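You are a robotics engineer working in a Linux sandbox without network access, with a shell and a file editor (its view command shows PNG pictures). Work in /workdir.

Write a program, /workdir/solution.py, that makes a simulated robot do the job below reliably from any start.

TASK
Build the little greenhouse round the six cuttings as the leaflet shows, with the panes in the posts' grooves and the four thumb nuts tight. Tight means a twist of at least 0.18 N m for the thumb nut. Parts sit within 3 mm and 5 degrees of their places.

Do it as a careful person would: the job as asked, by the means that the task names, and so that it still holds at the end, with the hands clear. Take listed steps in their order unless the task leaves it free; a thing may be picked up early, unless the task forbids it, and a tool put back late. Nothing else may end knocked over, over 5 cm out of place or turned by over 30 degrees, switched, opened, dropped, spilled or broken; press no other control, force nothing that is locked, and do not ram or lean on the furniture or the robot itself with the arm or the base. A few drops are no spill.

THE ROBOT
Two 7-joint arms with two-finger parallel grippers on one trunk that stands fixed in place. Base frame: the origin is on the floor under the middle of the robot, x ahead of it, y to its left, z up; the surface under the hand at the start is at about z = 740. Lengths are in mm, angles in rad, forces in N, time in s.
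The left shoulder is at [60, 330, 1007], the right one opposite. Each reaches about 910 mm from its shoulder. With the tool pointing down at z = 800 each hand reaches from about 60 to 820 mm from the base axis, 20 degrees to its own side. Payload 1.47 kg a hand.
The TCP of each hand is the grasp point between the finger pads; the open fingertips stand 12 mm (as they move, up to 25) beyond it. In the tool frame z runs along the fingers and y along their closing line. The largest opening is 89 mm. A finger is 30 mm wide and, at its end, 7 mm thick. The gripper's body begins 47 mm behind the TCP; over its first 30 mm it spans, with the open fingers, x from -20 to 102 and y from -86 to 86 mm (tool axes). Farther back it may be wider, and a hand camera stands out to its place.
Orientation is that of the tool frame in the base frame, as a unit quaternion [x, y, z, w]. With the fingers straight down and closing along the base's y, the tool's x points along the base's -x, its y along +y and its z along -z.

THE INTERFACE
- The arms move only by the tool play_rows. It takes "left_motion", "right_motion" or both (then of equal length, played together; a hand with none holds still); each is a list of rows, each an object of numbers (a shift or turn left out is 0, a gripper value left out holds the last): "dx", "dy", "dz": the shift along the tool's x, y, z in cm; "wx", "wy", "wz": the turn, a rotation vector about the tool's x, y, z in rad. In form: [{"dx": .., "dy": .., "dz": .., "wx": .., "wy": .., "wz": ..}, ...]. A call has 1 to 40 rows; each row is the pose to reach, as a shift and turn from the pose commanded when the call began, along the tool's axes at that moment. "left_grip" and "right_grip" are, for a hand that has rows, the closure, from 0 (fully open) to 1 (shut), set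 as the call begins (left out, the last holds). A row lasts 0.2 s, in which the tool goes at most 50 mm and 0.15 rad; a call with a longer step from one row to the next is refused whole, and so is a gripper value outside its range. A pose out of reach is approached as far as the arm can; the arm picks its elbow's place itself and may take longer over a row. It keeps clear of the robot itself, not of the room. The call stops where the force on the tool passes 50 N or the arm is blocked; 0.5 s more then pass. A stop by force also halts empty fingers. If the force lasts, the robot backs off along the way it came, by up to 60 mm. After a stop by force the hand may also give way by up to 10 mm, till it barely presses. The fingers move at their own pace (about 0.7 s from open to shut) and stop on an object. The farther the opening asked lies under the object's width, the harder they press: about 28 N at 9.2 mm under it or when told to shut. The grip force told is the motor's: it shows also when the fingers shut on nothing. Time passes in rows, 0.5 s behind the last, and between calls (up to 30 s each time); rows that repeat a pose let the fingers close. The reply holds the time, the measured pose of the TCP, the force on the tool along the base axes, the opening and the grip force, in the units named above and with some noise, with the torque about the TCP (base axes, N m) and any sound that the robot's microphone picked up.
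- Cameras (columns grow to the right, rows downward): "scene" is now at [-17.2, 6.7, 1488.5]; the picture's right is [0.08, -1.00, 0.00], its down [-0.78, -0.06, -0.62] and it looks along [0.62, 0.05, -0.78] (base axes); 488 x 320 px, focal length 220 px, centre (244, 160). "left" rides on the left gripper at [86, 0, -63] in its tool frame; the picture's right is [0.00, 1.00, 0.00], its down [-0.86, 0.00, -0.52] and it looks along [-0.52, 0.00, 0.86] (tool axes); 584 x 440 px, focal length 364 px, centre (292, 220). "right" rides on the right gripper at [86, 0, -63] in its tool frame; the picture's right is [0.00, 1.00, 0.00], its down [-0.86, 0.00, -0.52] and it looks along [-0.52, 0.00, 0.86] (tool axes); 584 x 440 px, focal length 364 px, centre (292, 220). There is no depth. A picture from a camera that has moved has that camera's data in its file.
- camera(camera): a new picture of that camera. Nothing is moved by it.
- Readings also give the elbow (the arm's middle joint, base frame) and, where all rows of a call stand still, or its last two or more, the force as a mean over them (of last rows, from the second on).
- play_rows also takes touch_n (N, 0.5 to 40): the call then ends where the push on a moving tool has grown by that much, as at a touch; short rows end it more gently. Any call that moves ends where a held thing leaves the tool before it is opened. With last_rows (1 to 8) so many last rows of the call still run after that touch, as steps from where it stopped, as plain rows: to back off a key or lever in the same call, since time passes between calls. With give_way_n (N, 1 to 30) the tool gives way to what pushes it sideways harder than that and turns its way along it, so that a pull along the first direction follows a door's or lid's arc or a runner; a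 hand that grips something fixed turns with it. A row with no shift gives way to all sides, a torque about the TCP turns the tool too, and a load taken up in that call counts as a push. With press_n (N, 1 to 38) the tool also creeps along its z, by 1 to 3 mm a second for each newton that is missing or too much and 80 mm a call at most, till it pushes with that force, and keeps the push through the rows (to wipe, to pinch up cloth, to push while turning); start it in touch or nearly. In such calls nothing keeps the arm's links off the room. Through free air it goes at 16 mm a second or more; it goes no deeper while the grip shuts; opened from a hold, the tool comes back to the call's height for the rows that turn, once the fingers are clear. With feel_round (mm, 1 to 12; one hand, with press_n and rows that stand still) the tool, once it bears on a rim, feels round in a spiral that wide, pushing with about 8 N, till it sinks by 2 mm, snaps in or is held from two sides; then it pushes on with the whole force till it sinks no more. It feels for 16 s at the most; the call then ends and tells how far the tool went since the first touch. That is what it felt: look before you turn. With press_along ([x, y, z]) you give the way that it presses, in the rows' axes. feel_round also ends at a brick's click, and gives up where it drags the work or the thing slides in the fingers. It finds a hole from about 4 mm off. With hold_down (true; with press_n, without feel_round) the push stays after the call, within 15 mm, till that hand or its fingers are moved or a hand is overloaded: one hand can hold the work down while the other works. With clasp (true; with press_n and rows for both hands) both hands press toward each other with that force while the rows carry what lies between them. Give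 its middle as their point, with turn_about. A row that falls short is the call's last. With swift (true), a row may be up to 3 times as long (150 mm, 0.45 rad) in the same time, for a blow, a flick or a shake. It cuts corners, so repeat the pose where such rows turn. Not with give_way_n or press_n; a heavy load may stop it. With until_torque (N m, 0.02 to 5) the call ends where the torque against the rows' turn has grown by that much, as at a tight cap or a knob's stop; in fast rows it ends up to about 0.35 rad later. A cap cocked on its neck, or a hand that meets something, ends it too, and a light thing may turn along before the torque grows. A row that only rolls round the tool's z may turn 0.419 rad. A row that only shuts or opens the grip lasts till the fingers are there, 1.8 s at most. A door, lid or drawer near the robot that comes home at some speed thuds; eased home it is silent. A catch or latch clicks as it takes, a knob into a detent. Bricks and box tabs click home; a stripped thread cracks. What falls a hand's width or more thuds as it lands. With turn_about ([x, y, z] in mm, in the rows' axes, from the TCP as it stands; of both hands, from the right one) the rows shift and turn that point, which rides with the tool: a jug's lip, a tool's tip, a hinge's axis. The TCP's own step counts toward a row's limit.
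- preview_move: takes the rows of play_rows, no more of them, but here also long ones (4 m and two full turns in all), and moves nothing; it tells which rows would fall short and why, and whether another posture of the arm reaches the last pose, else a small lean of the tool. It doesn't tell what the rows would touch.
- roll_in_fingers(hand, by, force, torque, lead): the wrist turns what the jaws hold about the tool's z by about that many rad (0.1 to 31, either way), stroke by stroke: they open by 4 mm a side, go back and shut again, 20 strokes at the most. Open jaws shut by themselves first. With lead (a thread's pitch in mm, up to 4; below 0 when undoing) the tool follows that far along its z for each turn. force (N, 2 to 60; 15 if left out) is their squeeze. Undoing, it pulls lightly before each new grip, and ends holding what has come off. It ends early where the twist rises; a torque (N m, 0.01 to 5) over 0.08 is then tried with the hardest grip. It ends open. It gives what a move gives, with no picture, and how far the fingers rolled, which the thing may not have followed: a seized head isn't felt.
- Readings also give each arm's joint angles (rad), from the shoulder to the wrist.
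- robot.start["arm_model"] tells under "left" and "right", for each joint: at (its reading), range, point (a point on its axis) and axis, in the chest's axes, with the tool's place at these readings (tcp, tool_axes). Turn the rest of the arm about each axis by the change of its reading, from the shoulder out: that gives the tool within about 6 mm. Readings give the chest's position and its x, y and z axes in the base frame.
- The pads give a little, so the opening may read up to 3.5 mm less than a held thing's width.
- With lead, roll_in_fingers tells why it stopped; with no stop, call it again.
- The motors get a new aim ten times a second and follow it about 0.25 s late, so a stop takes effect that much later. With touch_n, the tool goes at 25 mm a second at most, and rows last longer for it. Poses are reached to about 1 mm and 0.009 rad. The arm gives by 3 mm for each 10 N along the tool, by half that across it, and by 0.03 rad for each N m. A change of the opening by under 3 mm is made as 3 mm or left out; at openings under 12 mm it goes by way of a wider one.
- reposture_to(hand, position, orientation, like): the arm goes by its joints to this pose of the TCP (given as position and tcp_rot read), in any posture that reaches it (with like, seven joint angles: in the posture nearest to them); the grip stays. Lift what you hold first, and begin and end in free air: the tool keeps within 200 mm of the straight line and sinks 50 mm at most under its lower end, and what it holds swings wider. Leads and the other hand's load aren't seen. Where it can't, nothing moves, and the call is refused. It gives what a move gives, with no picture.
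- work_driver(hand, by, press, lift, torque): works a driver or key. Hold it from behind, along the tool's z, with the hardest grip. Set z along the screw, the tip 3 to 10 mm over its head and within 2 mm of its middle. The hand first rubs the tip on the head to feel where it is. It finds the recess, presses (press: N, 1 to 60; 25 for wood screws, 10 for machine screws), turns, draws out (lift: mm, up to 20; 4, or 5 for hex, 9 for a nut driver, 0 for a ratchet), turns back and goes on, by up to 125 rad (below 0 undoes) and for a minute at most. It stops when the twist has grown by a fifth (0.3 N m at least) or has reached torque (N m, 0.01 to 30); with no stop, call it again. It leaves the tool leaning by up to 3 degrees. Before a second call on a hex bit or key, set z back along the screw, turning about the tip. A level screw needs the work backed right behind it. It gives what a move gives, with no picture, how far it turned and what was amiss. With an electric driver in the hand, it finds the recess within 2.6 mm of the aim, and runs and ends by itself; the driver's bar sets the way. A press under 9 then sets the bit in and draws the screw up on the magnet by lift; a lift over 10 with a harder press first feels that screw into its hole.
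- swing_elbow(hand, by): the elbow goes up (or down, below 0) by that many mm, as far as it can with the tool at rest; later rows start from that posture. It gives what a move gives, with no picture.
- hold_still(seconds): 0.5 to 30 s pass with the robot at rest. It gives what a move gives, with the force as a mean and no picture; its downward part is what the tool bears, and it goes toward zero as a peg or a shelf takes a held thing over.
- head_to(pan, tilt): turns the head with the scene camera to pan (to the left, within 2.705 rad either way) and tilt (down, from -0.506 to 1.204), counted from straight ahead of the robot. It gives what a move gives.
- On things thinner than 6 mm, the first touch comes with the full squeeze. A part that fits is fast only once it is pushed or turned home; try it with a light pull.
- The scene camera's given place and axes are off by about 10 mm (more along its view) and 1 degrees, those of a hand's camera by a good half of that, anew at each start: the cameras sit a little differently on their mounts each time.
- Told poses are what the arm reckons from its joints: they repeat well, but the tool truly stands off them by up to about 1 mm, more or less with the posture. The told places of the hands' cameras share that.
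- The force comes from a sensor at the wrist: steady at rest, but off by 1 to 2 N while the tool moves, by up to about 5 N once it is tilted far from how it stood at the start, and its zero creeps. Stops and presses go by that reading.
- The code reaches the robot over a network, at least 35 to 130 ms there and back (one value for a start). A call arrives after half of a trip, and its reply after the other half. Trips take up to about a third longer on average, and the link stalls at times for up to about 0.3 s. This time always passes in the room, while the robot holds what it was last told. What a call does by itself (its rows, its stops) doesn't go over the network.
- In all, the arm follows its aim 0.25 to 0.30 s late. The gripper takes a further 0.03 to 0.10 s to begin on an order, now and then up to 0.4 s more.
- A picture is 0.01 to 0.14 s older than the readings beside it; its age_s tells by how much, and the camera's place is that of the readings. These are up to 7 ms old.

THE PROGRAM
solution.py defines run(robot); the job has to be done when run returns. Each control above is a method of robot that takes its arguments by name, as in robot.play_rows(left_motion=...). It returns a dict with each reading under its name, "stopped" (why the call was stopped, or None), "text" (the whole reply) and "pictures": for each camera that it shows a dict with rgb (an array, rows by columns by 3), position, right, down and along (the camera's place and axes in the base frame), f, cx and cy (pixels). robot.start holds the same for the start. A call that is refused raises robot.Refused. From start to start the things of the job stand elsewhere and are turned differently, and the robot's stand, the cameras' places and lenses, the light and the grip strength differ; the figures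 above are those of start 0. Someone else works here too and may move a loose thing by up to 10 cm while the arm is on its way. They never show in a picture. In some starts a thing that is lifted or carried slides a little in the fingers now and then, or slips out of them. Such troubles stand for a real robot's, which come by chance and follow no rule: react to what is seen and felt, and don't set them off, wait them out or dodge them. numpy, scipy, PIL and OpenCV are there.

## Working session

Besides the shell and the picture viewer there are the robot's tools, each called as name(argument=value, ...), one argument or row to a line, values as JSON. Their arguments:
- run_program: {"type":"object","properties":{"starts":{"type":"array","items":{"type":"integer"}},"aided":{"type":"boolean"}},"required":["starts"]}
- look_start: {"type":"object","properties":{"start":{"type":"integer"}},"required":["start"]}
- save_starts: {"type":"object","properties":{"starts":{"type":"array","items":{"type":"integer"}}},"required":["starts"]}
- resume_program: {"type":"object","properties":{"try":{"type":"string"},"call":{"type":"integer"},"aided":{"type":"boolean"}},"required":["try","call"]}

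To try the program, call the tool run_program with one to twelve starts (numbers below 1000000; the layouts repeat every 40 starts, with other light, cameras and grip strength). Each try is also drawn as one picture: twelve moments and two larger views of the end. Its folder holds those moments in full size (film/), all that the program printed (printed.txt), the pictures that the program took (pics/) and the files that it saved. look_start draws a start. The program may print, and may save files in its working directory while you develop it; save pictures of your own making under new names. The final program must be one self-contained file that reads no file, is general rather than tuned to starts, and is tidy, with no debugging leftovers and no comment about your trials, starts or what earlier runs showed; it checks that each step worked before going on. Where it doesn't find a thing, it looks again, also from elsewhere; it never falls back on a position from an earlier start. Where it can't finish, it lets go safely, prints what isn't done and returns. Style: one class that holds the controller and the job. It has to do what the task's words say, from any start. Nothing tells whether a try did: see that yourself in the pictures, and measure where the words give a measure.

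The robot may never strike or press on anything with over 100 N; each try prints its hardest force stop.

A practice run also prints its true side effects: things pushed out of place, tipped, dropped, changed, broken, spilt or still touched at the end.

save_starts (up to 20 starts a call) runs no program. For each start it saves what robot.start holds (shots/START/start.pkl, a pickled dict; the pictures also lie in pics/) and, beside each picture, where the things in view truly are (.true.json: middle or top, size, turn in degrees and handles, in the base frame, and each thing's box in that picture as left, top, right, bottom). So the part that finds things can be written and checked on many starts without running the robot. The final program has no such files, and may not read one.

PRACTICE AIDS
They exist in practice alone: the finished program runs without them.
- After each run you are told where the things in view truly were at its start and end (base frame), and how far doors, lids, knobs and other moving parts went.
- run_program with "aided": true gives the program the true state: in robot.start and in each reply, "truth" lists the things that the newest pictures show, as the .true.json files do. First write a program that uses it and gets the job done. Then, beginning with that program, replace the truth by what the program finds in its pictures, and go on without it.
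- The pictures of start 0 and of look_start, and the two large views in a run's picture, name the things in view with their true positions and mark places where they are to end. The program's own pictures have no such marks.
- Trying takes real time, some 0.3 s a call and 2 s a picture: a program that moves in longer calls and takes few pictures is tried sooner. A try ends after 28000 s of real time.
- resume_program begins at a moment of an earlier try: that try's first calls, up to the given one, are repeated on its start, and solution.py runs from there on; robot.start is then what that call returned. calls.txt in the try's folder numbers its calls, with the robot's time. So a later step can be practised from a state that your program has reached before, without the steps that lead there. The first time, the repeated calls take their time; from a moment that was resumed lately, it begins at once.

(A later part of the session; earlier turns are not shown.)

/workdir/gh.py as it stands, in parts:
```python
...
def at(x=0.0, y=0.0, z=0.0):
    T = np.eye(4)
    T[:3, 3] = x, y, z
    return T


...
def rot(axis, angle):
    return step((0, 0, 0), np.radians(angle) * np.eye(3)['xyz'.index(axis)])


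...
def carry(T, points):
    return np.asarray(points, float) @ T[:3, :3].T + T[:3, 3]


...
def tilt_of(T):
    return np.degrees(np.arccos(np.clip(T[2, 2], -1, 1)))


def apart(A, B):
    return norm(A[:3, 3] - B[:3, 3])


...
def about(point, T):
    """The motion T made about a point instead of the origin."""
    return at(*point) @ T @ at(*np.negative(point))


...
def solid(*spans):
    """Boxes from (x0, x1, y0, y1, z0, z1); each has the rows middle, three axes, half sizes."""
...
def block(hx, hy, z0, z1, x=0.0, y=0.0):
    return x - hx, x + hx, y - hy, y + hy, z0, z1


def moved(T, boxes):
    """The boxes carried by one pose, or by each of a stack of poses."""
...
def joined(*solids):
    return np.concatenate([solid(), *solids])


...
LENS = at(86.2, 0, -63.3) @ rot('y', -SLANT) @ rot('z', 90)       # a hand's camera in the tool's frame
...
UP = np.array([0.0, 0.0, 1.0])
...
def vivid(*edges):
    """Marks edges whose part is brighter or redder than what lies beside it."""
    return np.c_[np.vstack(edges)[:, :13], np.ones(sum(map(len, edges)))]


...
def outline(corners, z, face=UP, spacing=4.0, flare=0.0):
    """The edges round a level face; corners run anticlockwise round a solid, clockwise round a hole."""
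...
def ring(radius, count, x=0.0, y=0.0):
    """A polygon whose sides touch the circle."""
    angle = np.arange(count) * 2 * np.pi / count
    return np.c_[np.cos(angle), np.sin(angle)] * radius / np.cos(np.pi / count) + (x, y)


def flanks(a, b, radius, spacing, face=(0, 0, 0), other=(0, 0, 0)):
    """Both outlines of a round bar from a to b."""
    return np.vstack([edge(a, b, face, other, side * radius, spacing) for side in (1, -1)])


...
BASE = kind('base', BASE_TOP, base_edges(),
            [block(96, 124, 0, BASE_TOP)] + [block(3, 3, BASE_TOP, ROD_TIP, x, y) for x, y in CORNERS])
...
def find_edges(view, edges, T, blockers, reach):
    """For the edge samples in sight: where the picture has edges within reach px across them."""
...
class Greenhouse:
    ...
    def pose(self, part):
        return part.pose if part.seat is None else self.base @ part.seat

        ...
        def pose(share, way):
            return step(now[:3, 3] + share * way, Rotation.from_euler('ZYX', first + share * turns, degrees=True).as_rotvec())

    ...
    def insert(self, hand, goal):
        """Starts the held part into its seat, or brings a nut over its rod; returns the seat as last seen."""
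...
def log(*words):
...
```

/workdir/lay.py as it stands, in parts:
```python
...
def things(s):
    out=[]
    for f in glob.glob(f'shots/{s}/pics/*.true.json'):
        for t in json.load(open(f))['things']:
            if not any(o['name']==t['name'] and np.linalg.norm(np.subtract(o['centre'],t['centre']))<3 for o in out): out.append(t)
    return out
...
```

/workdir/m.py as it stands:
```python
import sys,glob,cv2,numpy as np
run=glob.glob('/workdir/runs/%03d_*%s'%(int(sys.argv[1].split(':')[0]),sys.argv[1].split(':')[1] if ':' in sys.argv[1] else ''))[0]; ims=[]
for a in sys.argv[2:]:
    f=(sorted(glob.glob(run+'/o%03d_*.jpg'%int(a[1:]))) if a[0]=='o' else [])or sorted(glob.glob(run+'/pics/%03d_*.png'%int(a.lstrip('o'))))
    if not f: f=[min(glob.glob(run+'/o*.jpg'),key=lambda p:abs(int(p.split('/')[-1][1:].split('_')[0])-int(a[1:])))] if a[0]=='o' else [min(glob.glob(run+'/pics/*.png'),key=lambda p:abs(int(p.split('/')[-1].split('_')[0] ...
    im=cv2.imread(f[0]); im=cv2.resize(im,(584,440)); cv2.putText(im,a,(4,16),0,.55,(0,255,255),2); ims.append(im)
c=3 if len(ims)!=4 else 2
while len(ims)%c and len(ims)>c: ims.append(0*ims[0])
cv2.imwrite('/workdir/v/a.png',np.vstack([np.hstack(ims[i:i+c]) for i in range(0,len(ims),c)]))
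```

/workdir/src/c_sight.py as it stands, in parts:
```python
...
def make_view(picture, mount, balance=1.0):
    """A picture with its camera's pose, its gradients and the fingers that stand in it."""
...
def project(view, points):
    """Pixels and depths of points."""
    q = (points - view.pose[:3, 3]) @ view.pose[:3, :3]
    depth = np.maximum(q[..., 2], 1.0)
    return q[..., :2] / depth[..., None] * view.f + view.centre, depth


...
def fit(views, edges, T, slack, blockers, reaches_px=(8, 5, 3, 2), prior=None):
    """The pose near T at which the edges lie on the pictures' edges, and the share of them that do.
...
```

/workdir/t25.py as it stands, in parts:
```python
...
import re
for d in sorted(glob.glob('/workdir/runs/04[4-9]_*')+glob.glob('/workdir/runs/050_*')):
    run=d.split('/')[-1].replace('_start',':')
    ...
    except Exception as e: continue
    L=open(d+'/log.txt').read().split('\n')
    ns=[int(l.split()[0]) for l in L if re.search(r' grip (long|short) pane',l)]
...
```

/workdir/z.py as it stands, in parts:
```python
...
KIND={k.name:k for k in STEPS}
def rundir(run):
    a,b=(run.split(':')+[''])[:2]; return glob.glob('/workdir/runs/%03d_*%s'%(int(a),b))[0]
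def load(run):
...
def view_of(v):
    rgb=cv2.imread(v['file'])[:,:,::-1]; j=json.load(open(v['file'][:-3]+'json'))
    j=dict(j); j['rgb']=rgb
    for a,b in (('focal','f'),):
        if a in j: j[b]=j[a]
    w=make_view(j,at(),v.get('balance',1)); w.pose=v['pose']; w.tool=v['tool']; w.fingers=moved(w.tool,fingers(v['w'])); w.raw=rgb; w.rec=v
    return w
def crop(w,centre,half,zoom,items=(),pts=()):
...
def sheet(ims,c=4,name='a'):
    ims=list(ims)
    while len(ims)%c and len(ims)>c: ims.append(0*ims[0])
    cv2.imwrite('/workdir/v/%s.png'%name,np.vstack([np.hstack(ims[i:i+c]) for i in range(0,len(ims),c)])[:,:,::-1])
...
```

```bash
cd /workdir; python3 m.py 51:327 814 827 833 837 846 855 862 876 883; cp v/a.png v/b.png; ls runs/051_start354/pics/*.png | sed 's/.*\///' | sort -n | awk -F_ '$1>835 && $1<935' | tr '\n' ' '; sed -n 790,860p runs/051_start354/calls.txt | awk '{printf "%s %s %s; ", $1,$2,substr($4,1,1)}'
```

```text
839_left.png 841_left.png 843_left.png 876_left.png 878_left.png 881_right.png 883_right.png 885_right.png 888_right.png 891_right.png 894_right.png 896_right.png 898_right.png 900_right.png 917_right.png 919_right.png 921_right.png 923_right.png 926_right.png 930_right.png 933_right.png 790 1380.5 p; 791 1381.9 p; 792 1383.4 p; 793 1388.8 p; 794 1390.6 p; 795 1391.8 p; 796 1393.7 p; 797 1398.7 p; 798 1400.0 p; 799 1401.8 p; 800 1406.8 p; 801 1408.0 p; 802 1409.9 p; 803 1414.9 p; 804 1416.1 p; 805 1417.9 p; 806 1422.9 p; 807 1424.2 p; 808 1426.0 p; 809 1431.1 p; 810 1432.3 p; 811 1434.1 p; 812 1435.2 p; 813 1436.9 p; 814 1438.1 p; 815 1438.2 c; 816 1439.8 p; 817 1439.9 c; 818 1442.9 p; 819 1447.0 p; 820 1447.0 c; 821 1450.2 p; 822 1450.2 c; 823 1452.0 p; 824 1452.1 c; 825 1453.3 p; 826 1456.2 p; 827 1456.2 c; 828 1457.3 p; 829 1458.7 p; 830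 1458.8 c; 831 1462.2 p; 832 1467.6 p; 833 1467.7 c; 834 1469.0 p; 835 1469.3 c; 836 1471.1 p; 837 1471.2 c; 838 1472.5 p; 839 1472.5 c; 840 1473.9 p; 841 1475.0 h; 842 1476.4 p; 843 1477.8 p; 844 1479.2 p; 845 1480.6 p; 846 1482.0 p; 847 1483.4 p; 848 1484.9 p; 849 1486.3 p; 850 1487.7 p; 851 1492.9 p; 852 1494.7 p; 853 1495.8 p; 854 1497.6 p; 855 1498.9 p; 856 1498.9 c; 857 1501.4 p; 858 1501.5 c; 859 1504.2 p; 860 1504.2 c; 
```

View /workdir/v/b.png

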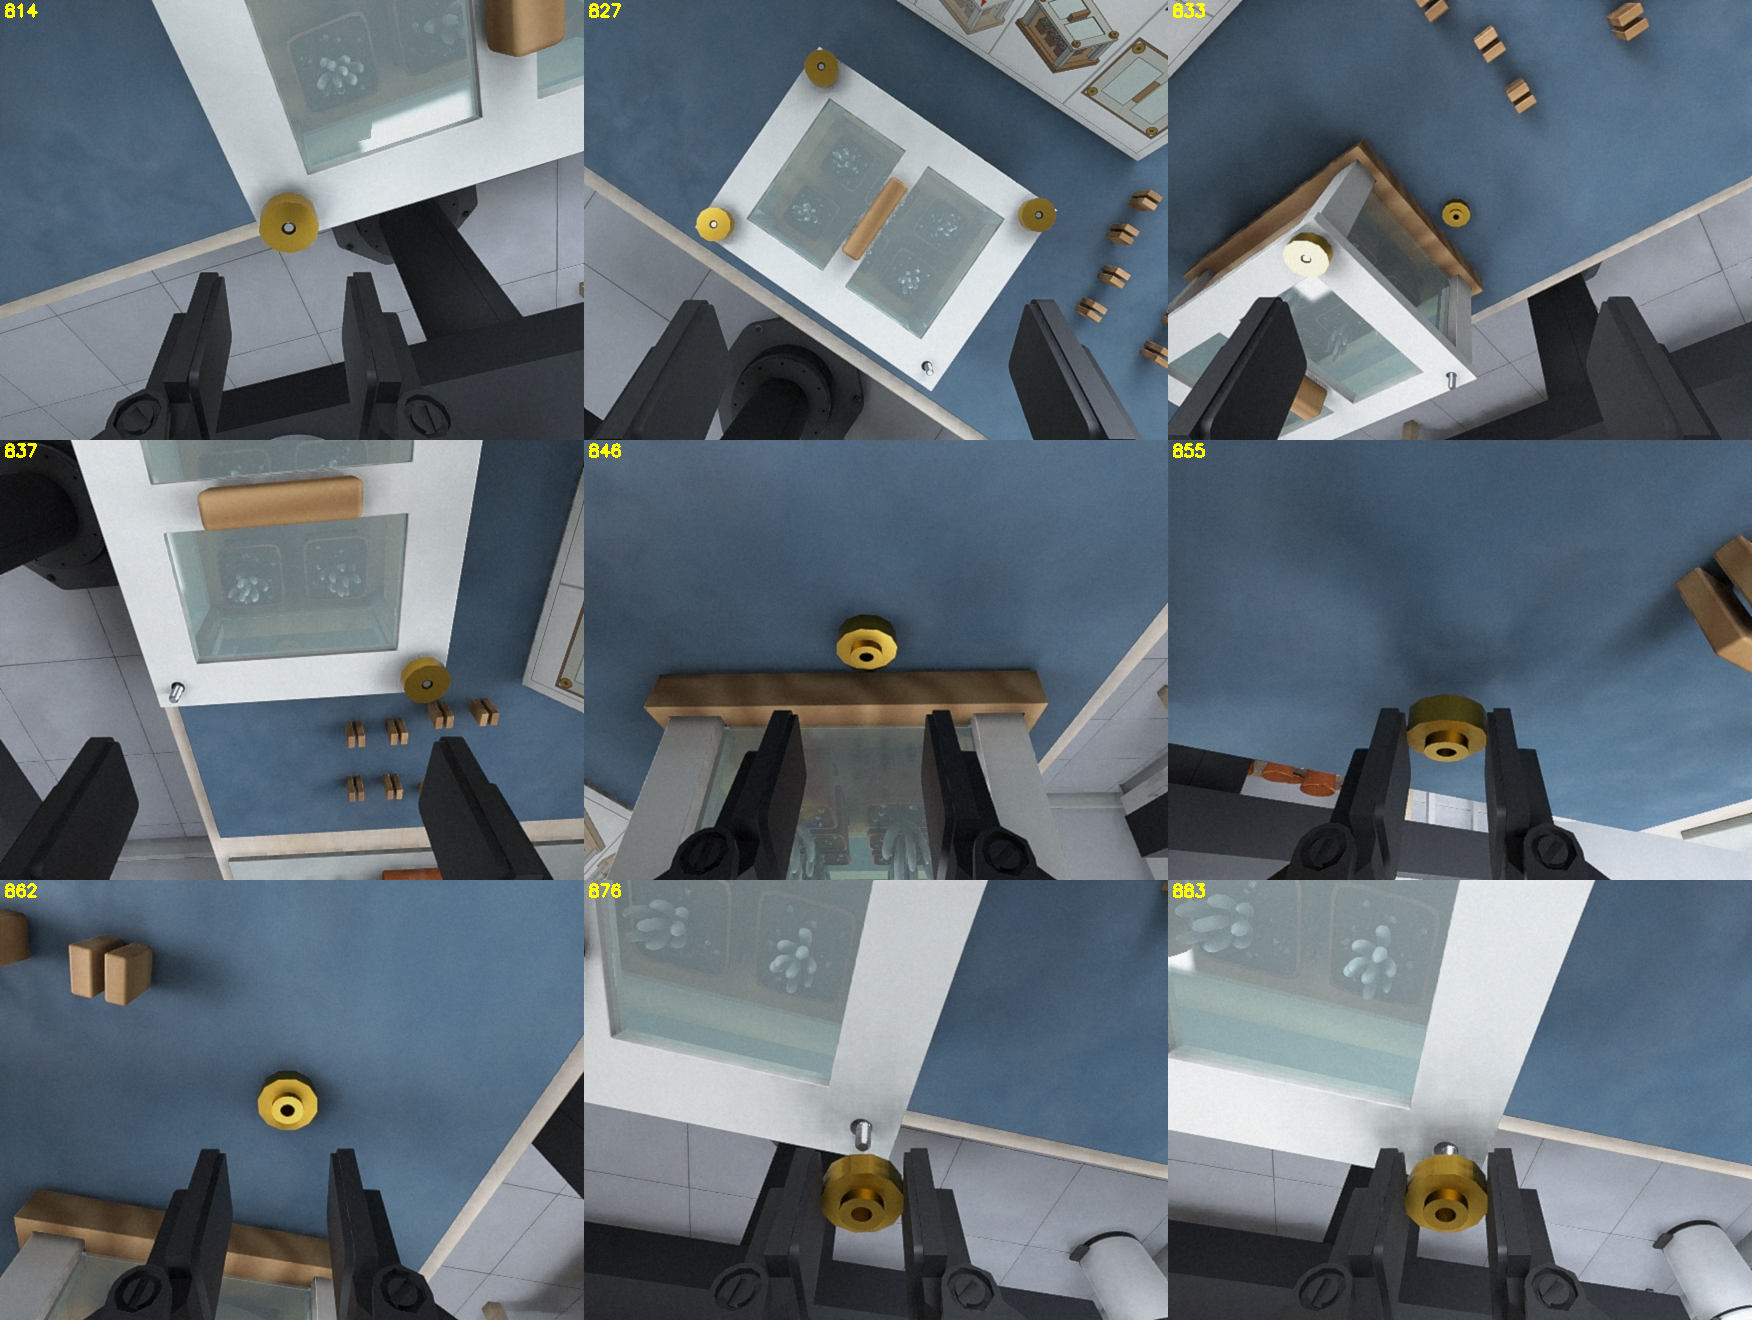

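```bash
cd /workdir; sed -n 860,945p runs/051_start354/calls.txt | awk '{printf "%s %s %s; ", $1,$2,substr($4,1,1)}'; echo; python3 - <<'E'
import glob,json
P=sorted(glob.glob('/workdir/runs/051_start354/pics/*.json'),key=lambda p:int(p.split('/')[-1].split('_')[0]))
for p in P:
    n=int(p.split('/')[-1].split('_')[0])
    if 930<n<1020: j=json.load(open(p)); print(p.split('/')[-1][:-5],j['position'],end='; ')
E
```

```text
860 1504.2 c; 861 1505.5 p; 862 1505.6 c; 863 1506.8 p; 864 1509.6 p; 865 1509.7 c; 866 1510.8 p; 867 1512.2 p; 868 1512.2 c; 869 1515.5 p; 870 1520.7 p; 871 1520.8 c; 872 1522.7 p; 873 1522.8 c; 874 1524.0 p; 875 1525.1 h; 876 1526.5 p; 877 1528.0 p; 878 1529.4 p; 879 1530.8 p; 880 1532.2 p; 881 1533.6 p; 882 1535.0 p; 883 1536.5 p; 884 1541.7 p; 885 1543.5 p; 886 1544.5 p; 887 1546.3 p; 888 1547.5 p; 889 1547.6 c; 890 1551.8 p; 891 1555.4 p; 892 1555.5 c; 893 1556.8 p; 894 1556.9 c; 895 1558.1 p; 896 1558.2 c; 897 1563.2 p; 898 1565.4 p; 899 1565.5 c; 900 1566.7 p; 901 1569.6 p; 902 1569.7 c; 903 1571.5 p; 904 1571.6 c; 905 1575.2 p; 906 1580.8 p; 907 1585.8 p; 908 1585.9 c; 909 1587.3 p; 910 1587.3 c; 911 1588.5 p; 912 1588.6 c; 913 1589.8 p; 914 1592.0 p; 915 1593.6 p; 916 1595.5 p; 917 1596.7 p; 918 1598.3 p; 919 1598.4 c; 920 1605.8 p; 921 1605.8 c; 922 1607.1 p; 923 1609.8 p; 924 1609.9 c; 925 1610.9 p; 926 1612.4 p; 927 1612.4 c; 928 1615.4 p; 929 1620.9 p; 930 1620.9 c; 931 1622.0 p; 932 1625.8 p; 933 1625.8 c; 934 1627.2 p; 935 1627.3 c; 936 1628.5 p; 937 1629.7 p; 938 1631.5 p; 939 1695.1 r; 940 1755.5 r; 941 1800.6 r; 942 1801.6 p; 943 1803.2 p; 944 1803.2 c; 945 1811.2 p; 
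933_right [661.6, 142.1, 1084.2]; 935_right [661.4, 141.0, 1062.4]; 951_right [601.6, 123.7, 1022.2]; 954_left [583.6, 59.3, 1061.5]; 956_left [583.8, -9.4, 1033.8]; 958_left [583.9, 22.9, 1017.1]; 961_left [644.5, 511.7, 895.0]; 964_left [644.5, 507.4, 839.0]; 966_left [644.6, 507.5, 839.2]; 970_left [584.3, 23.6, 997.5]; 972_left [584.2, 24.0, 987.2]; 974_left [584.3, 22.8, 986.1]; 982_left [583.9, 17.7, 1017.8]; 984_left [508.8, 277.2, 895.2]; 987_left [508.9, 277.4, 839.8]; 990_left [510.0, 276.6, 839.7]; 993_left [683.1, 134.6, 992.5]; 996_left [745.3, 239.8, 993.6]; 998_left [745.2, 239.5, 982.3]; 1009_left [745.1, 226.0, 1025.7]; 1011_left [373.1, -142.7, 895.9]; 1013_left [497.4, -142.8, 895.1]; 1016_left [497.6, -143.0, 841.4]; 1018_left [497.4, -143.0, 841.3]; 
```

```bash
cd /workdir; sed -n 998,1030p runs/051_start354/calls.txt | awk '{printf "%s %s %s; ", $1,$2,substr($4,1,1)}'; echo; python3 - <<'E'
import glob,json
P=sorted(glob.glob('/workdir/runs/051_start354/pics/*.json'),key=lambda p:int(p.split('/')[-1].split('_')[0]))
for p in P:
    n=int(p.split('/')[-1].split('_')[0])
    if 1040<n<1110: j=json.load(open(p)); print(p.split('/')[-1][:-5],j['position'],end='; ')
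E
```

```text
998 2208.1 r; 999 2209.1 p; 1000 2210.7 p; 1001 2210.8 c; 1002 2215.2 p; 1003 2220.4 p; 1004 2220.5 c; 1005 2224.1 p; 1006 2224.2 c; 1007 2225.4 p; 1008 2228.3 p; 1009 2228.3 c; 1010 2229.4 p; 1011 2230.8 p; 1012 2230.8 c; 1013 2232.9 p; 1014 2234.7 p; 1015 2235.9 p; 1016 2237.5 p; 1017 2242.1 p; 1018 2243.5 p; 1019 2244.9 r; 1020 2248.0 p; 1021 2248.1 c; 1022 2251.1 p; 1023 2251.2 c; 1024 2256.0 p; 1025 2258.7 p; 1026 2258.7 c; 1027 2261.8 p; 1028 2261.8 c; 1029 2264.7 p; 1030 2264.8 c; 
1042_left [747.7, 9.9, 1023.6]; 1044_left [392.4, -230.7, 895.4]; 1046_left [510.8, -200.0, 895.2]; 1049_left [509.7, -203.0, 840.9]; 1051_left [509.7, -203.1, 841.1]; 1054_left [450.5, -47.0, 993.8]; 1057_left [571.4, -48.9, 993.2]; 1059_left [570.4, -46.9, 983.9]; 1069_left [554.1, -60.2, 1023.4]; 1072_right [298.1, 185.9, 852.6]; 1074_right [246.0, 94.5, 791.6]; 1077_right [287.1, 99.3, 748.0]; 1080_right [286.3, 98.4, 752.3]; 1089_left [586.4, 116.0, 1171.2]; 1091_left [586.7, 117.8, 1171.2]; 1094_left [244.8, 22.4, 1060.1]; 1096_left [395.9, -110.4, 1059.9]; 1098_left [556.7, -41.0, 1061.5]; 1100_left [577.3, 134.3, 1059.9]; 1102_left [405.6, 240.0, 1060.1]; 1105_left [392.5, 10.3, 1083.9]; 1107_left [500.3, -73.0, 1083.4]; 1109_left [606.7, -17.4, 1084.1]; 
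```

```bash
cd /workdir; python3 m.py 51:354 1069 1072 1074 1077 1080 1094; python3 - <<'E'
import glob,json
P=sorted(glob.glob('/workdir/runs/051_start354/pics/*.json'),key=lambda p:int(p.split('/')[-1].split('_')[0]))
for p in P:
    n=int(p.split('/')[-1].split('_')[0])
    if 1070<n<1090: j=json.load(open(p)); print(p.split('/')[-1][:-5],j)
E
```

```text
1072_right {'position': [298.1, 185.9, 852.6], 'right': [0.6848, 0.0686, 0.7255], 'down': [-0.303, -0.8786, 0.3691], 'along': [0.6627, -0.4725, -0.5809], 'f': 364.4, 'cx': 292.0, 'cy': 220.0, 'age_s': 0.139}
1074_right {'position': [246.0, 94.5, 791.6], 'right': [-0.0856, 0.9961, -0.0183], 'down': [0.2073, 0.0358, 0.9776], 'along': [0.9745, 0.0799, -0.2096], 'f': 364.4, 'cx': 292.0, 'cy': 220.0, 'age_s': 0.113}
1077_right {'position': [287.1, 99.3, 748.0], 'right': [-0.0758, 0.9969, -0.0213], 'down': [0.1748, 0.0344, 0.984], 'along': [0.9817, 0.0709, -0.1768], 'f': 364.4, 'cx': 292.0, 'cy': 220.0, 'age_s': 0.108}
1080_right {'position': [286.3, 98.4, 752.3], 'right': [-0.0807, 0.9968, -0.0018], 'down': [0.2039, 0.0182, 0.9789], 'along': [0.9757, 0.0786, -0.2047], 'f': 364.4, 'cx': 292.0, 'cy': 220.0, 'age_s': 0.109}
1089_left {'position': [586.4, 116.0, 1171.2], 'right': [-0.3734, -0.9277, 0.0005], 'down': [-0.9276, 0.3734, 0.0035], 'along': [-0.0034, 0.0008, -1.0], 'f': 364.4, 'cx': 292.0, 'cy': 220.0, 'age_s': 0.133}
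```

View /workdir/v/a.png

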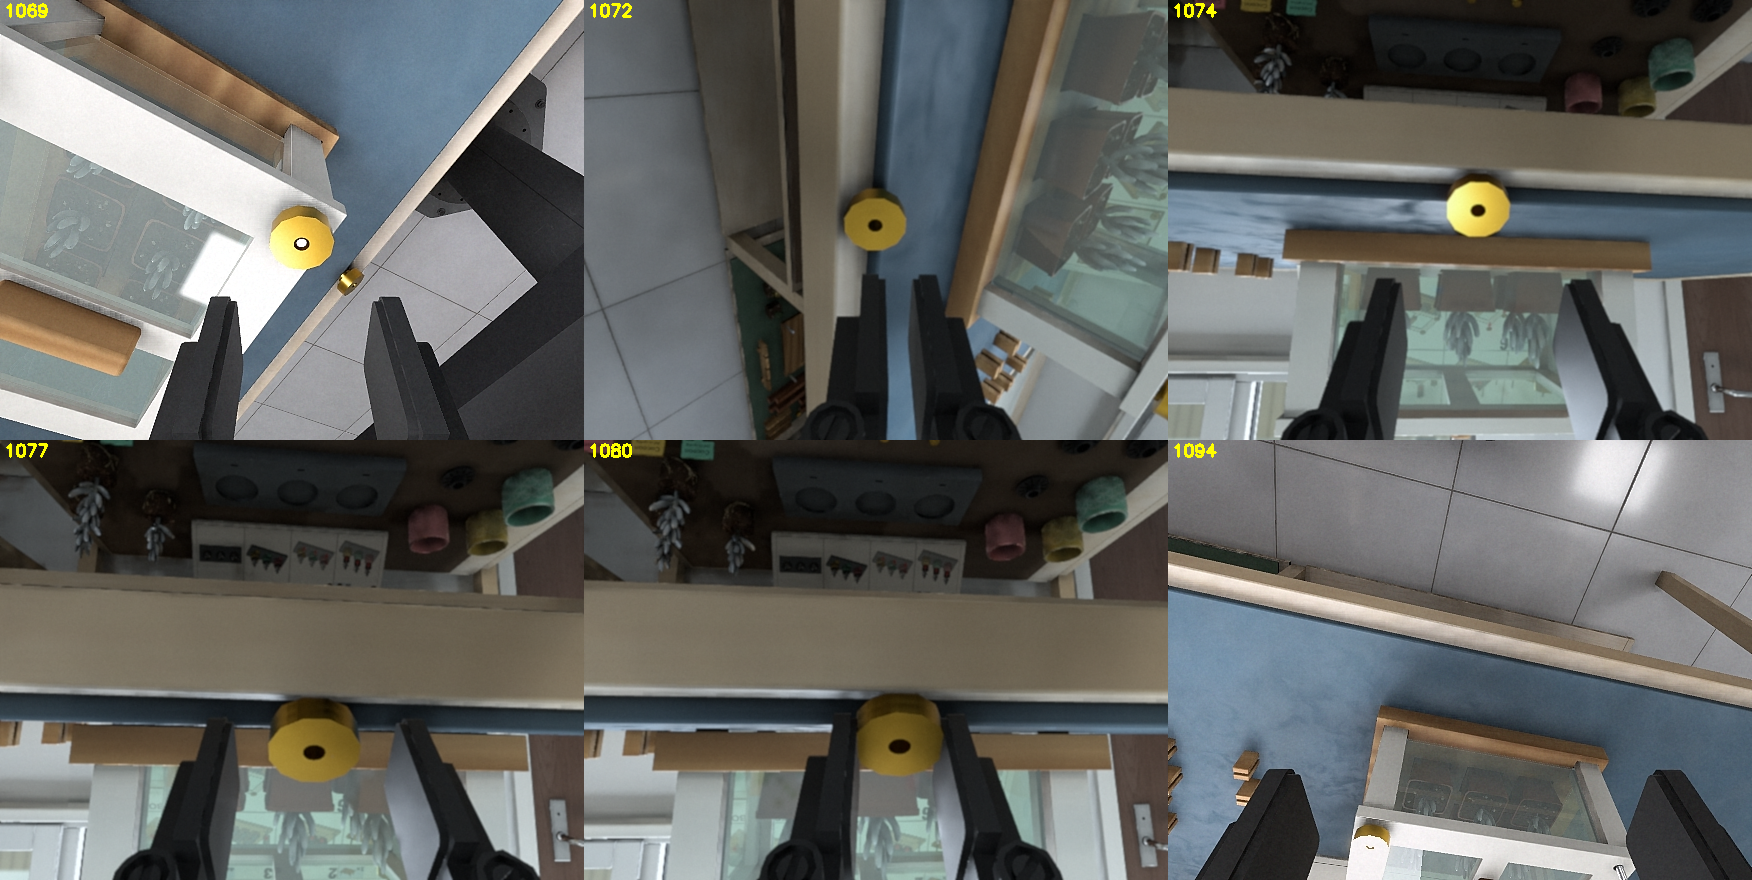

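```bash
cd /workdir; grep -H "SLIP" runs/0[3-5]*/log.txt | sed 's/runs\///; s/_start/:/; s/\/log.txt//' | cut -c1-140 | grep -v "^04[56]" | tail -70; cat lay.py | head -20; python3 - <<'E'
from lay import things
for n in range(40):
    T=things(n); X0,Y0=max([t['centre'][:2] for t in T if 'post' in t['name']],key=lambda c:c[1]); xb,yb=X0+135,Y0-405
    N=[(round(t['centre'][0]-xb),round(t['centre'][1]-yb),t['centre'][2],t['tilt']) for t in T if 'nut' in t['name']]
    print(n,xb,yb,len(N),[a for a in N if a[3] or a[0]<-185],end=' | ')
E
```

```text
031:148:353 535s SLIP long pane [621.9 -179.9 896.8] since 4.00 from [640.26 -213.4 748.49]
032:164:230 392s SLIP thumb nut [513.69 95.48 859.46] since 3.80 from [512.8 97.75 748.62]
032:164:636 1073s SLIP short pane [704.49 -333.72 941.14] since 4.80 from [744.92 -333.47 748.52]
032:166:442 747s SLIP short pane [695.62 -182.59 780.7] since 2.00 from [695.01 -183.34 748.42]
032:178:282 504s SLIP cutting [554.25 -86.94 906.37] since 6.70 from [535.38 -371.04 748.37]
037:211:147 254s SLIP cutting [596.36 -104.93 806.61] since 6.00 from [556.19 -195.54 748.41]
044:245:94 187s SLIP thumb nut [545.79 -55.1 769.39] since 4.30 from [520.02 48.1 749.53]
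044:256:311 575s SLIP post [552.47 160.81 892.12] since 5.90 from [478.68 234.18 747.86]
047:267:117 207s SLIP thumb nut [595.72 -28.4 786.95] since 3.90 from [573.89 95.91 748.58]
048:267:543 921s SLIP long pane [824.83 -317.31 812.11] since 3.80 from [834.57 -335.8 748.57]
050:276:165 305s SLIP cutting [437.13 -346.79 783.72] since 4.80 from [405.93 -402.34 755.74]
050:276:340 587s SLIP cutting [498.84 -179.65 782.45] since 9.60 from [447.3 -185.08 766.54]
050:277:308 563s SLIP thumb nut [582.76 221.86 785.31] since 3.30 from [573.4 218.98 749.61]
050:283:514 860s SLIP long pane [656.01 -270.83 793.67] since 5.60 from [789.3 -284.29 749.4]
050:283:785 1292s SLIP thumb nut [656.41 404.66 761.] since 3.30 from [656.57 405. 749.4]
050:304:705 1587s SLIP thumb nut [680.85 -139.7 767.2] since 4.10 from [535.63 -145.98 748.76]
import json,glob,numpy as np
def things(s):
    out=[]
    for f in glob.glob(f'shots/{s}/pics/*.true.json'):
        for t in json.load(open(f))['things']:
            if not any(o['name']==t['name'] and np.linalg.norm(np.subtract(o['centre'],t['centre']))<3 for o in out): out.append(t)
    return out
if __name__=='__main__':
  for s in range(40):
    T=things(s); X0,Y0=max([t['centre'][:2] for t in T if 'post' in t['name']],key=lambda c:c[1]); xb,yb=X0+135,Y0-405
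    o=[]
    for t in T:
        if 'cutting' in t['name']:
            c=t['centre']; d=min(np.hypot(c[0]-60,c[1]-330),np.hypot(c[0]-60,c[1]+330))
            o.append('(%d,%d y%d%s%s)'%(c[0]-xb,c[1]-yb,(t['yaw']+45)%90-45,' t%d'%t['tilt'] if t['tilt'] else '',' D%d'%d if d>705 else ''))
    print(s,int(xb),int(yb),' '.join(o))
0 615.0 65.0 1 [(-213, 13, 751.0, 49)] | 1 715.0 15.0 1 [] | 2 715.0 65.0 1 [] | 3 715.0 15.0 1 [(-212, -97, 751.0, 49)] | 4 715.0 -35.0 1 [] | 5 715.0 -35.0 1 [(-195, 83, 755.0, 0)] | 6 665.0 115.0 1 [(-213, 220, 750.0, 42)] | 7 665.0 65.0 1 [] | 8 665.0 -35.0 1 [] | 9 715.0 -35.0 1 [(-187, 184, 755.0, 0)] | 10 615.0 -35.0 1 [(-202, 197, 755.0, 0)] | 11 615.0 65.0 1 [] | 12 715.0 -35.0 1 [(-213, 280, 750.0, 43)] | 13 665.0 15.0 1 [(-202, -19, 755.0, 0)] | 14 565.0 -85.0 1 [(-212, -142, 751.0, 50)] | 15 665.0 115.0 1 [(-212, -1, 751.0, 46)] | 16 615.0 15.0 1 [] | 17 665.0 115.0 1 [] | 18 715.0 65.0 1 [] | 19 615.0 115.0 1 [(-201, 411, 755.0, 0)] | 20 565.0 -85.0 1 [(-192, -140, 755.0, 0)] | 21 665.0 15.0 1 [] | 22 565.0 115.0 1 [] | 23 565.0 -35.0 1 [] | 24 715.0 65.0 1 [(-213, 259, 750.0, 43)] | 25 615.0 -85.0 1 [] | 26 565.0 115.0 1 [(-214, 42, 748.0, 20)] | 27 715.0 -35.0 1 [] | 28 565.0 65.0 1 [(-212, 341, 752.0, 59)] | 29 665.0 -35.0 1 [(-214, -82, 750.0, 43)] | 30 615.0 -35.0 1 [] | 31 565.0 15.0 1 [] | 32 565.0 -35.0 1 [] | 33 565.0 15.0 1 [] | 34 615.0 115.0 1 [] | 35 665.0 65.0 1 [] | 36 565.0 65.0 1 [] | 37 665.0 65.0 1 [] | 38 565.0 -35.0 1 [] | 39 715.0 -85.0 1 [] | 
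```

```bash
cd /workdir; grep -n -A42 "^def fit_tumbled" src/c_sight.py; cat > t27.py <<'E'
from z import *
def pic(run,n):
    f=glob.glob(rundir(run)+'/pics/%03d_*.png'%n)[0]; rgb=cv2.imread(f)[:,:,::-1]; j=json.load(open(f[:-3]+'json')); j['rgb']=rgb
    w=make_view(j,at()); w.raw=rgb; w.tool=w.told@inv(LENS); return w
if __name__=='__main__':
    body=np.vstack([outline(ring(13.2,24),13),outline(ring(13.2,24),3,-UP),flanks((0,0,3),(0,0,13),13.2,3.5)])
    ims=[]
    for n,px in ((846,(282,203)),(849,None),(862,(287,220)),(864,None),(867,None),(860,None)):
        w=pic('51:327',n)
        if px is not None:
            ray=w.pose[:3,:3]@np.r_[(np.array(px)-w.centre)/w.f,1]; c=w.pose[:3,3]+ray*(754-w.pose[2,3])/ray[2]
            T=at(c[0],c[1],762)@rot('x',180)
        if n==860: T=T0
        T,s=fit([w],body,T,(5,5,1,1,1,1),solid(),(16,12,8,5,3,2))
        if n==862: T0=T
        best=[]
        for r in np.arange(2.5,8,.25):
            best.append((round(fit([w],outline(ring(r,16),0,-UP),T,(.3,.3,.3,.1,.1,.1),solid(),(2,))[1],2)))
        print(n,T[:3,3].round(1),round(s,2),best)
        ims.append(crop(w,project(w,carry(T,8*UP))[0],(55,55),4,[(body,T),(outline(ring(6.6,16),0,-UP),T)]))
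    sheet(ims,3)
E
python3 t27.py
```

```text
313:def fit_tumbled(views, sort, place, known, blockers, random):
314-    """The pose of a part near the place that may lie any way, and how well it shows."""
315-    signs, fits = evidence(views, sort, known), []
316-    for T in tumble_guesses(signs, sort, place, random):
317-        T, support = fit(views, sort.edges, T, (2, 2, 2, 5, 5, 5), blockers, (6, 4, 3, 2))
318-        fits.append((T, support, likeness(signs, T)))
319-    return max(fits, key=lambda found: found[1] + found[2])
320-
321-
322-def edge_field(view):
323-    """At each pixel the direction across an edge, with its angle doubled; the clearer the edge, the longer."""
324-    gx, gy = view.slopes
325-    field = ((gx + 1j * gy) ** 2).sum(2) / ((gx ** 2 + gy ** 2).sum(2) + 25) * clear_mask(view)
326-    return cv2.GaussianBlur(np.float32(np.dstack([field.real, field.imag])), (0, 0), 1.5)
327-
328-
329-def edginess(views, points, ways):
330-    """For each row of points: how well the views show edges that run these ways there."""
331-    total = count = 0
332-    for view in views:
333-        pixels = project(view, points)[0]
334-        dx, dy = np.moveaxis(unit(project(view, points + ways)[0] - pixels), -1, 0)
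335-        field = sample(view.field, pixels)
336-        total = total + field[..., 0] * (dy * dy - dx * dx) - 2 * field[..., 1] * dx * dy
337-        count = count + in_frame(view, pixels)
338-    return (total / np.maximum(count, 3)).mean(1)
339-
340-
341-def segments(view):
342-    """The rays to both ends of each straight edge in the picture."""
343-    found = cv2.createLineSegmentDetector().detect(np.clip(view.image.mean(2), 0, 255).astype(np.uint8))[0]
344-    ends = np.zeros((0, 2, 2)) if found is None else found.reshape(-1, 2, 2)
345-    ends = ends[norm(ends[:, 1] - ends[:, 0], axis=1) > 24]
346-    return unit(np.dstack([(ends - view.centre) / view.f, np.ones((len(ends), 2))]) @ view.pose[:3, :3].T)
347-
348-
349-def space_lines(views, low, high, known, count):
350-    """The ends of the clearest straight edges in space between low and high that belong to nothing known."""
351-    for view in views:
352-        view.field, view.rays = edge_field(view), segments(view)
353-    lines, scores, chosen = [np.zeros((0, 2, 3))], [[]], []
354-    for a, b in itertools.permutations(views, 2):
355-        eye, other = a.pose[:3, 3], b.pose[:3, 3]
846 [591.5 -85.5 761.6] 0.6 [np.float64(0.42), np.float64(0.75), np.float64(0.61), np.float64(0.37), np.float64(0.33), np.float64(0.28), np.float64(0.23), np.float64(0.23), np.float64(0.16), np.float64(0.12), np.float64(0.07), np.float64(0.03), np.float64(0.21), np.float64(0.32), np.float64(0.38), np.float64(0.4), np.float64(0.42), np.float64(0.38), np.float64(0.17), np.float64(0.14), np.float64(0.09), np.float64(0.08)]
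849 [591.7 -86.1 760.4] 0.53 [np.float64(0.0), np.float64(0.0), np.float64(0.0), np.float64(0.0), np.float64(0.18), np.float64(0.23), np.float64(0.19), np.float64(0.21), np.float64(0.25), np.float64(0.34), np.float64(0.36), np.float64(0.33), np.float64(0.32), np.float64(0.27), np.float64(0.32), np.float64(0.32), np.float64(0.23), np.float64(0.07), np.float64(0.08), np.float64(0.08), np.float64(0.09), np.float64(0.18)]
862 [ 580.4 -148.1  761.4] 0.69 [np.float64(0.38), np.float64(0.67), np.float64(0.76), np.float64(0.43), np.float64(0.33), np.float64(0.24), np.float64(0.16), np.float64(0.0), np.float64(0.0), np.float64(0.0), np.float64(0.02), np.float64(0.04), np.float64(0.06), np.float64(0.06), np.float64(0.23), np.float64(0.4), np.float64(0.41), np.float64(0.65), np.float64(0.69), np.float64(0.34), np.float64(0.38), np.float64(0.39)]
864 [ 579.2 -149.2  761.4] 0.18 [np.float64(0.04), np.float64(0.02), np.float64(0.02), np.float64(0.02), np.float64(0.14), np.float64(0.12), np.float64(0.16), np.float64(0.16), np.float64(0.04), np.float64(0.02), np.float64(0.0), np.float64(0.0), np.float64(0.0), np.float64(0.04), np.float64(0.09), np.float64(0.13), np.float64(0.19), np.float64(0.15), np.float64(0.04), np.float64(0.07), np.float64(0.07), np.float64(0.07)]
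867 [ 577.2 -148.9  761.6] 0.23 [np.float64(0.04), np.float64(0.04), np.float64(0.09), np.float64(0.08), np.float64(0.11), np.float64(0.02), np.float64(0.0), np.float64(0.04), np.float64(0.17), np.float64(0.19), np.float64(0.21), np.float64(0.16), np.float64(0.07), np.float64(0.06), np.float64(0.07), np.float64(0.01), np.float64(0.0), np.float64(0.02), np.float64(0.02), np.float64(0.06), np.float64(0.09), np.float64(0.06)]
860 [ 580.8 -147.6  761.3] 0.19 [np.float64(0.03), np.float64(0.02), np.float64(0.02), np.float64(0.03), np.float64(0.03), np.float64(0.02), np.float64(0.02), np.float64(0.05), np.float64(0.05), np.float64(0.05), np.float64(0.05), np.float64(0.05), np.float64(0.0), np.float64(0.08), np.float64(0.08), np.float64(0.12), np.float64(0.19), np.float64(0.18), np.float64(0.19), np.float64(0.15), np.float64(0.15), np.float64(0.12)]
```

View /workdir/v/a.png

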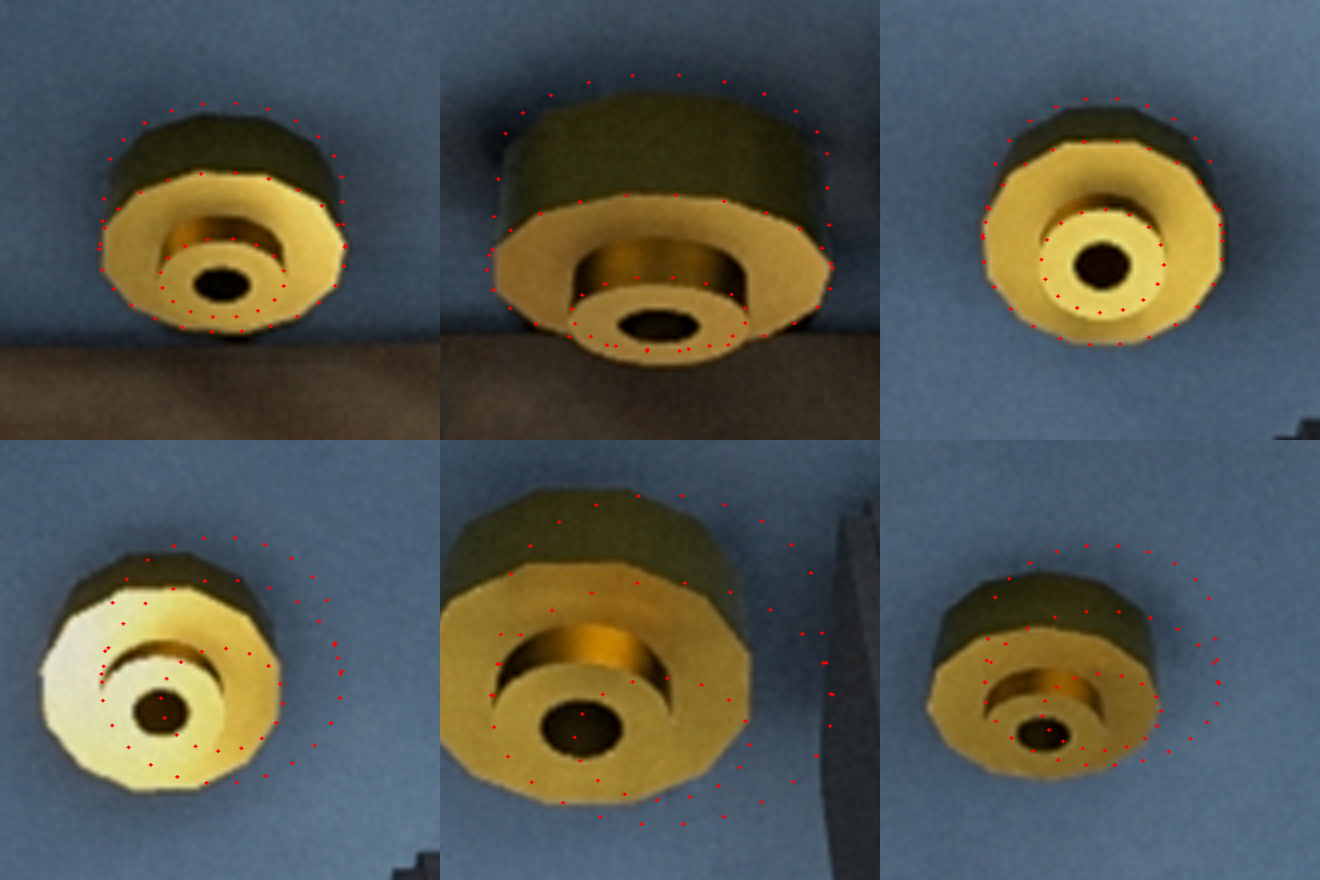

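```bash
cd /workdir; cat > t28.py <<'E'
from z import *
from t27 import pic
import re
def rim(z): return np.vstack([outline(ring(13.2,24),13),outline(ring(13.2,24),z,-UP),flanks((0,0,z),(0,0,13),13.2,3.5)])
RIM=rim(4)
holes=np.vstack([outline(ring(3.05,10)[::-1],13),outline(ring(3.05,10)[::-1],0,-UP)]); holes[:,9:12]=holes[:,6:9]+1e-3*holes[:,9:12]
col=np.vstack([outline(ring(6.5,20),z) for z in (0,4)]); col[:,6:9]=col[:,9:12]
MARKS=np.vstack([vivid(holes),col]); OVER=about(8.5*UP,rot('x',180)); BODY=solid(block(11,11,5.5,11.5))
def test(views,T,bl):
    T,s=fit(views,RIM,T,(4,4,3,4,4,4),bl,(12,8,5,3,2))
    s3=fit(views,rim(3),T,(4,4,3,4,4,4),bl,(3,2))[1]
    sc=[]
    for P in (T,T@OVER):
        S=[find_edges(v,MARKS,P,joined(bl,moved(P,BODY)),2) for v in views]
        sc.append(sum((x.strength.max(1)-0.3).sum() for x in S if x))
    return T,round(s,2),round(s3,2),np.round(sc,1)
if __name__=='__main__':
  for n,px in ((846,(282,203)),(849,(282,265)),(862,(287,220)),(864,(270,222)),(867,(265,270)),(860,(272,222)),(833,(288,214))):
    w=pic('51:327',n); ray=w.pose[:3,:3]@np.r_[(np.array(px)-w.centre)/w.f,1]; c=w.pose[:3,3]+ray*(756-w.pose[2,3])/ray[2]
    T,*r=test([w],at(c[0],c[1],749),solid()); print(n,T[:3,3].round(1),*r)
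  R=[]
  for d in sorted(glob.glob('/workdir/runs/04[4-7]_*')+glob.glob('/workdir/runs/050_*')):
    run=d.split('/')[-1].replace('_start',':'); V=load(run); N=sorted(V)
    L=open(d+'/log.txt').read().split('\n')
    ns=[int(l.split()[0]) for l in L if ' measure thumb nut' in l]
    for n in ns:
        if n not in V: continue
        v=V[n]; i=N.index(n); w=view_of(v)
        nuts=[T for k,T,s in v['parts'] if k=='thumb nut' and not s]
        T=min(nuts,key=lambda T:apart(T,w.tool)); 
        if not 40<apart(T,w.tool)<110: continue
        vs=[w]
        u=V[N[i-1]]
        if u['hand']==v['hand'] and apart(u['tool'],w.tool)<8 : vs.insert(0,view_of(u))
        bl=joined(moved(v['base'],BASE.solid),*[moved(P,KIND[k].solid) for k,P,s in v['parts'] if P is not T and 'pane' not in k])
        T2,s,s3,sc=test(vs,T,bl); R.append((sc[0]-sc[1],run,n,len(vs),round(tilt_of(T)),s,s3,sc,(T2-T)[:3,3].round(1)))
  R.sort(key=lambda r:r[0]); print(len(R),np.mean([r[5] for r in R]),np.mean([r[6] for r in R]))
  for r in R[:14]+R[len(R)//2:][:2]: print(*r[1:])
E
python3 t28.py
```

```text
846 [591.6 -84.4 744.8] 0.84 0.68 [-3.  17.2]
849 [ 588.6 -102.8  747.3] 0.18 0.2 [-3.  -0.2]
862 [ 580.2 -147.7  744.6] 0.89 0.77 [-3.  17.1]
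864 [ 577.3 -136.3  749.8] 0.23 0.19 [-3.  -5.2]
867 [ 592.7 -135.3  749.6] 0.1 0.11 [-2.1 -5.1]
860 [ 555.9 -146.   749.3] 0.08 0.09 [-2.1 -6.7]
833 [590.5 -81.  747.7] 0.82 0.82 [ 0.7 15.2]
205 0.8225365853658537 0.7870243902439025
047:267 286 1 0 0.87 0.87 [6.3 6.3] [ 0.2 -0.8  1.2]
050:308 973 1 0 0.85 0.85 [6.2 6.2] [-0.2 -0.  -0.2]
044:247 730 1 0 0.82 0.82 [5.8 5.3] [ 0.3 -0.2  0.3]
050:286 635 1 0 0.73 0.73 [6.1 3.2] [0.3 0.6 0.2]
050:283 898 1 0 0.67 0.69 [5.5 0.7] [-0.3  0.7 -0.3]
050:283 281 1 0 0.82 0.83 [6.5 0.5] [0.9 0.2 1.6]
050:282 641 1 0 0.79 0.77 [ 5.9 -1.8] [-1.5 -1.3 -0.9]
050:283 299 1 0 0.76 0.72 [ 6.  -2.1] [0.2 0.3 1.1]
050:286 274 1 0 0.81 0.81 [ 6.4 -2.3] [0.7 0.2 0.4]
047:265 584 1 0 0.78 0.76 [ 6.  -3.5] [0.1 0.3 0.1]
047:267 272 2 0 0.82 0.75 [12.7  3.2] [-0.4  0.7  0.5]
047:275 769 1 0 0.81 0.66 [ 6.4 -3.1] [-0.2  0.1  0.8]
047:265 598 1 0 0.78 0.78 [ 6.4 -3.2] [ 1.3 -0.3  0.5]
047:275 308 1 0 0.87 0.86 [ 6.5 -3.4] [ 0.1  0.2 -0.5]
047:275 295 2 0 0.81 0.76 [ 12.6 -10.3] [-0.1 -0.3 -0.2]
047:275 277 2 0 0.8 0.78 [ 13.1 -10. ] [-0.2  0.2  0.7]
```

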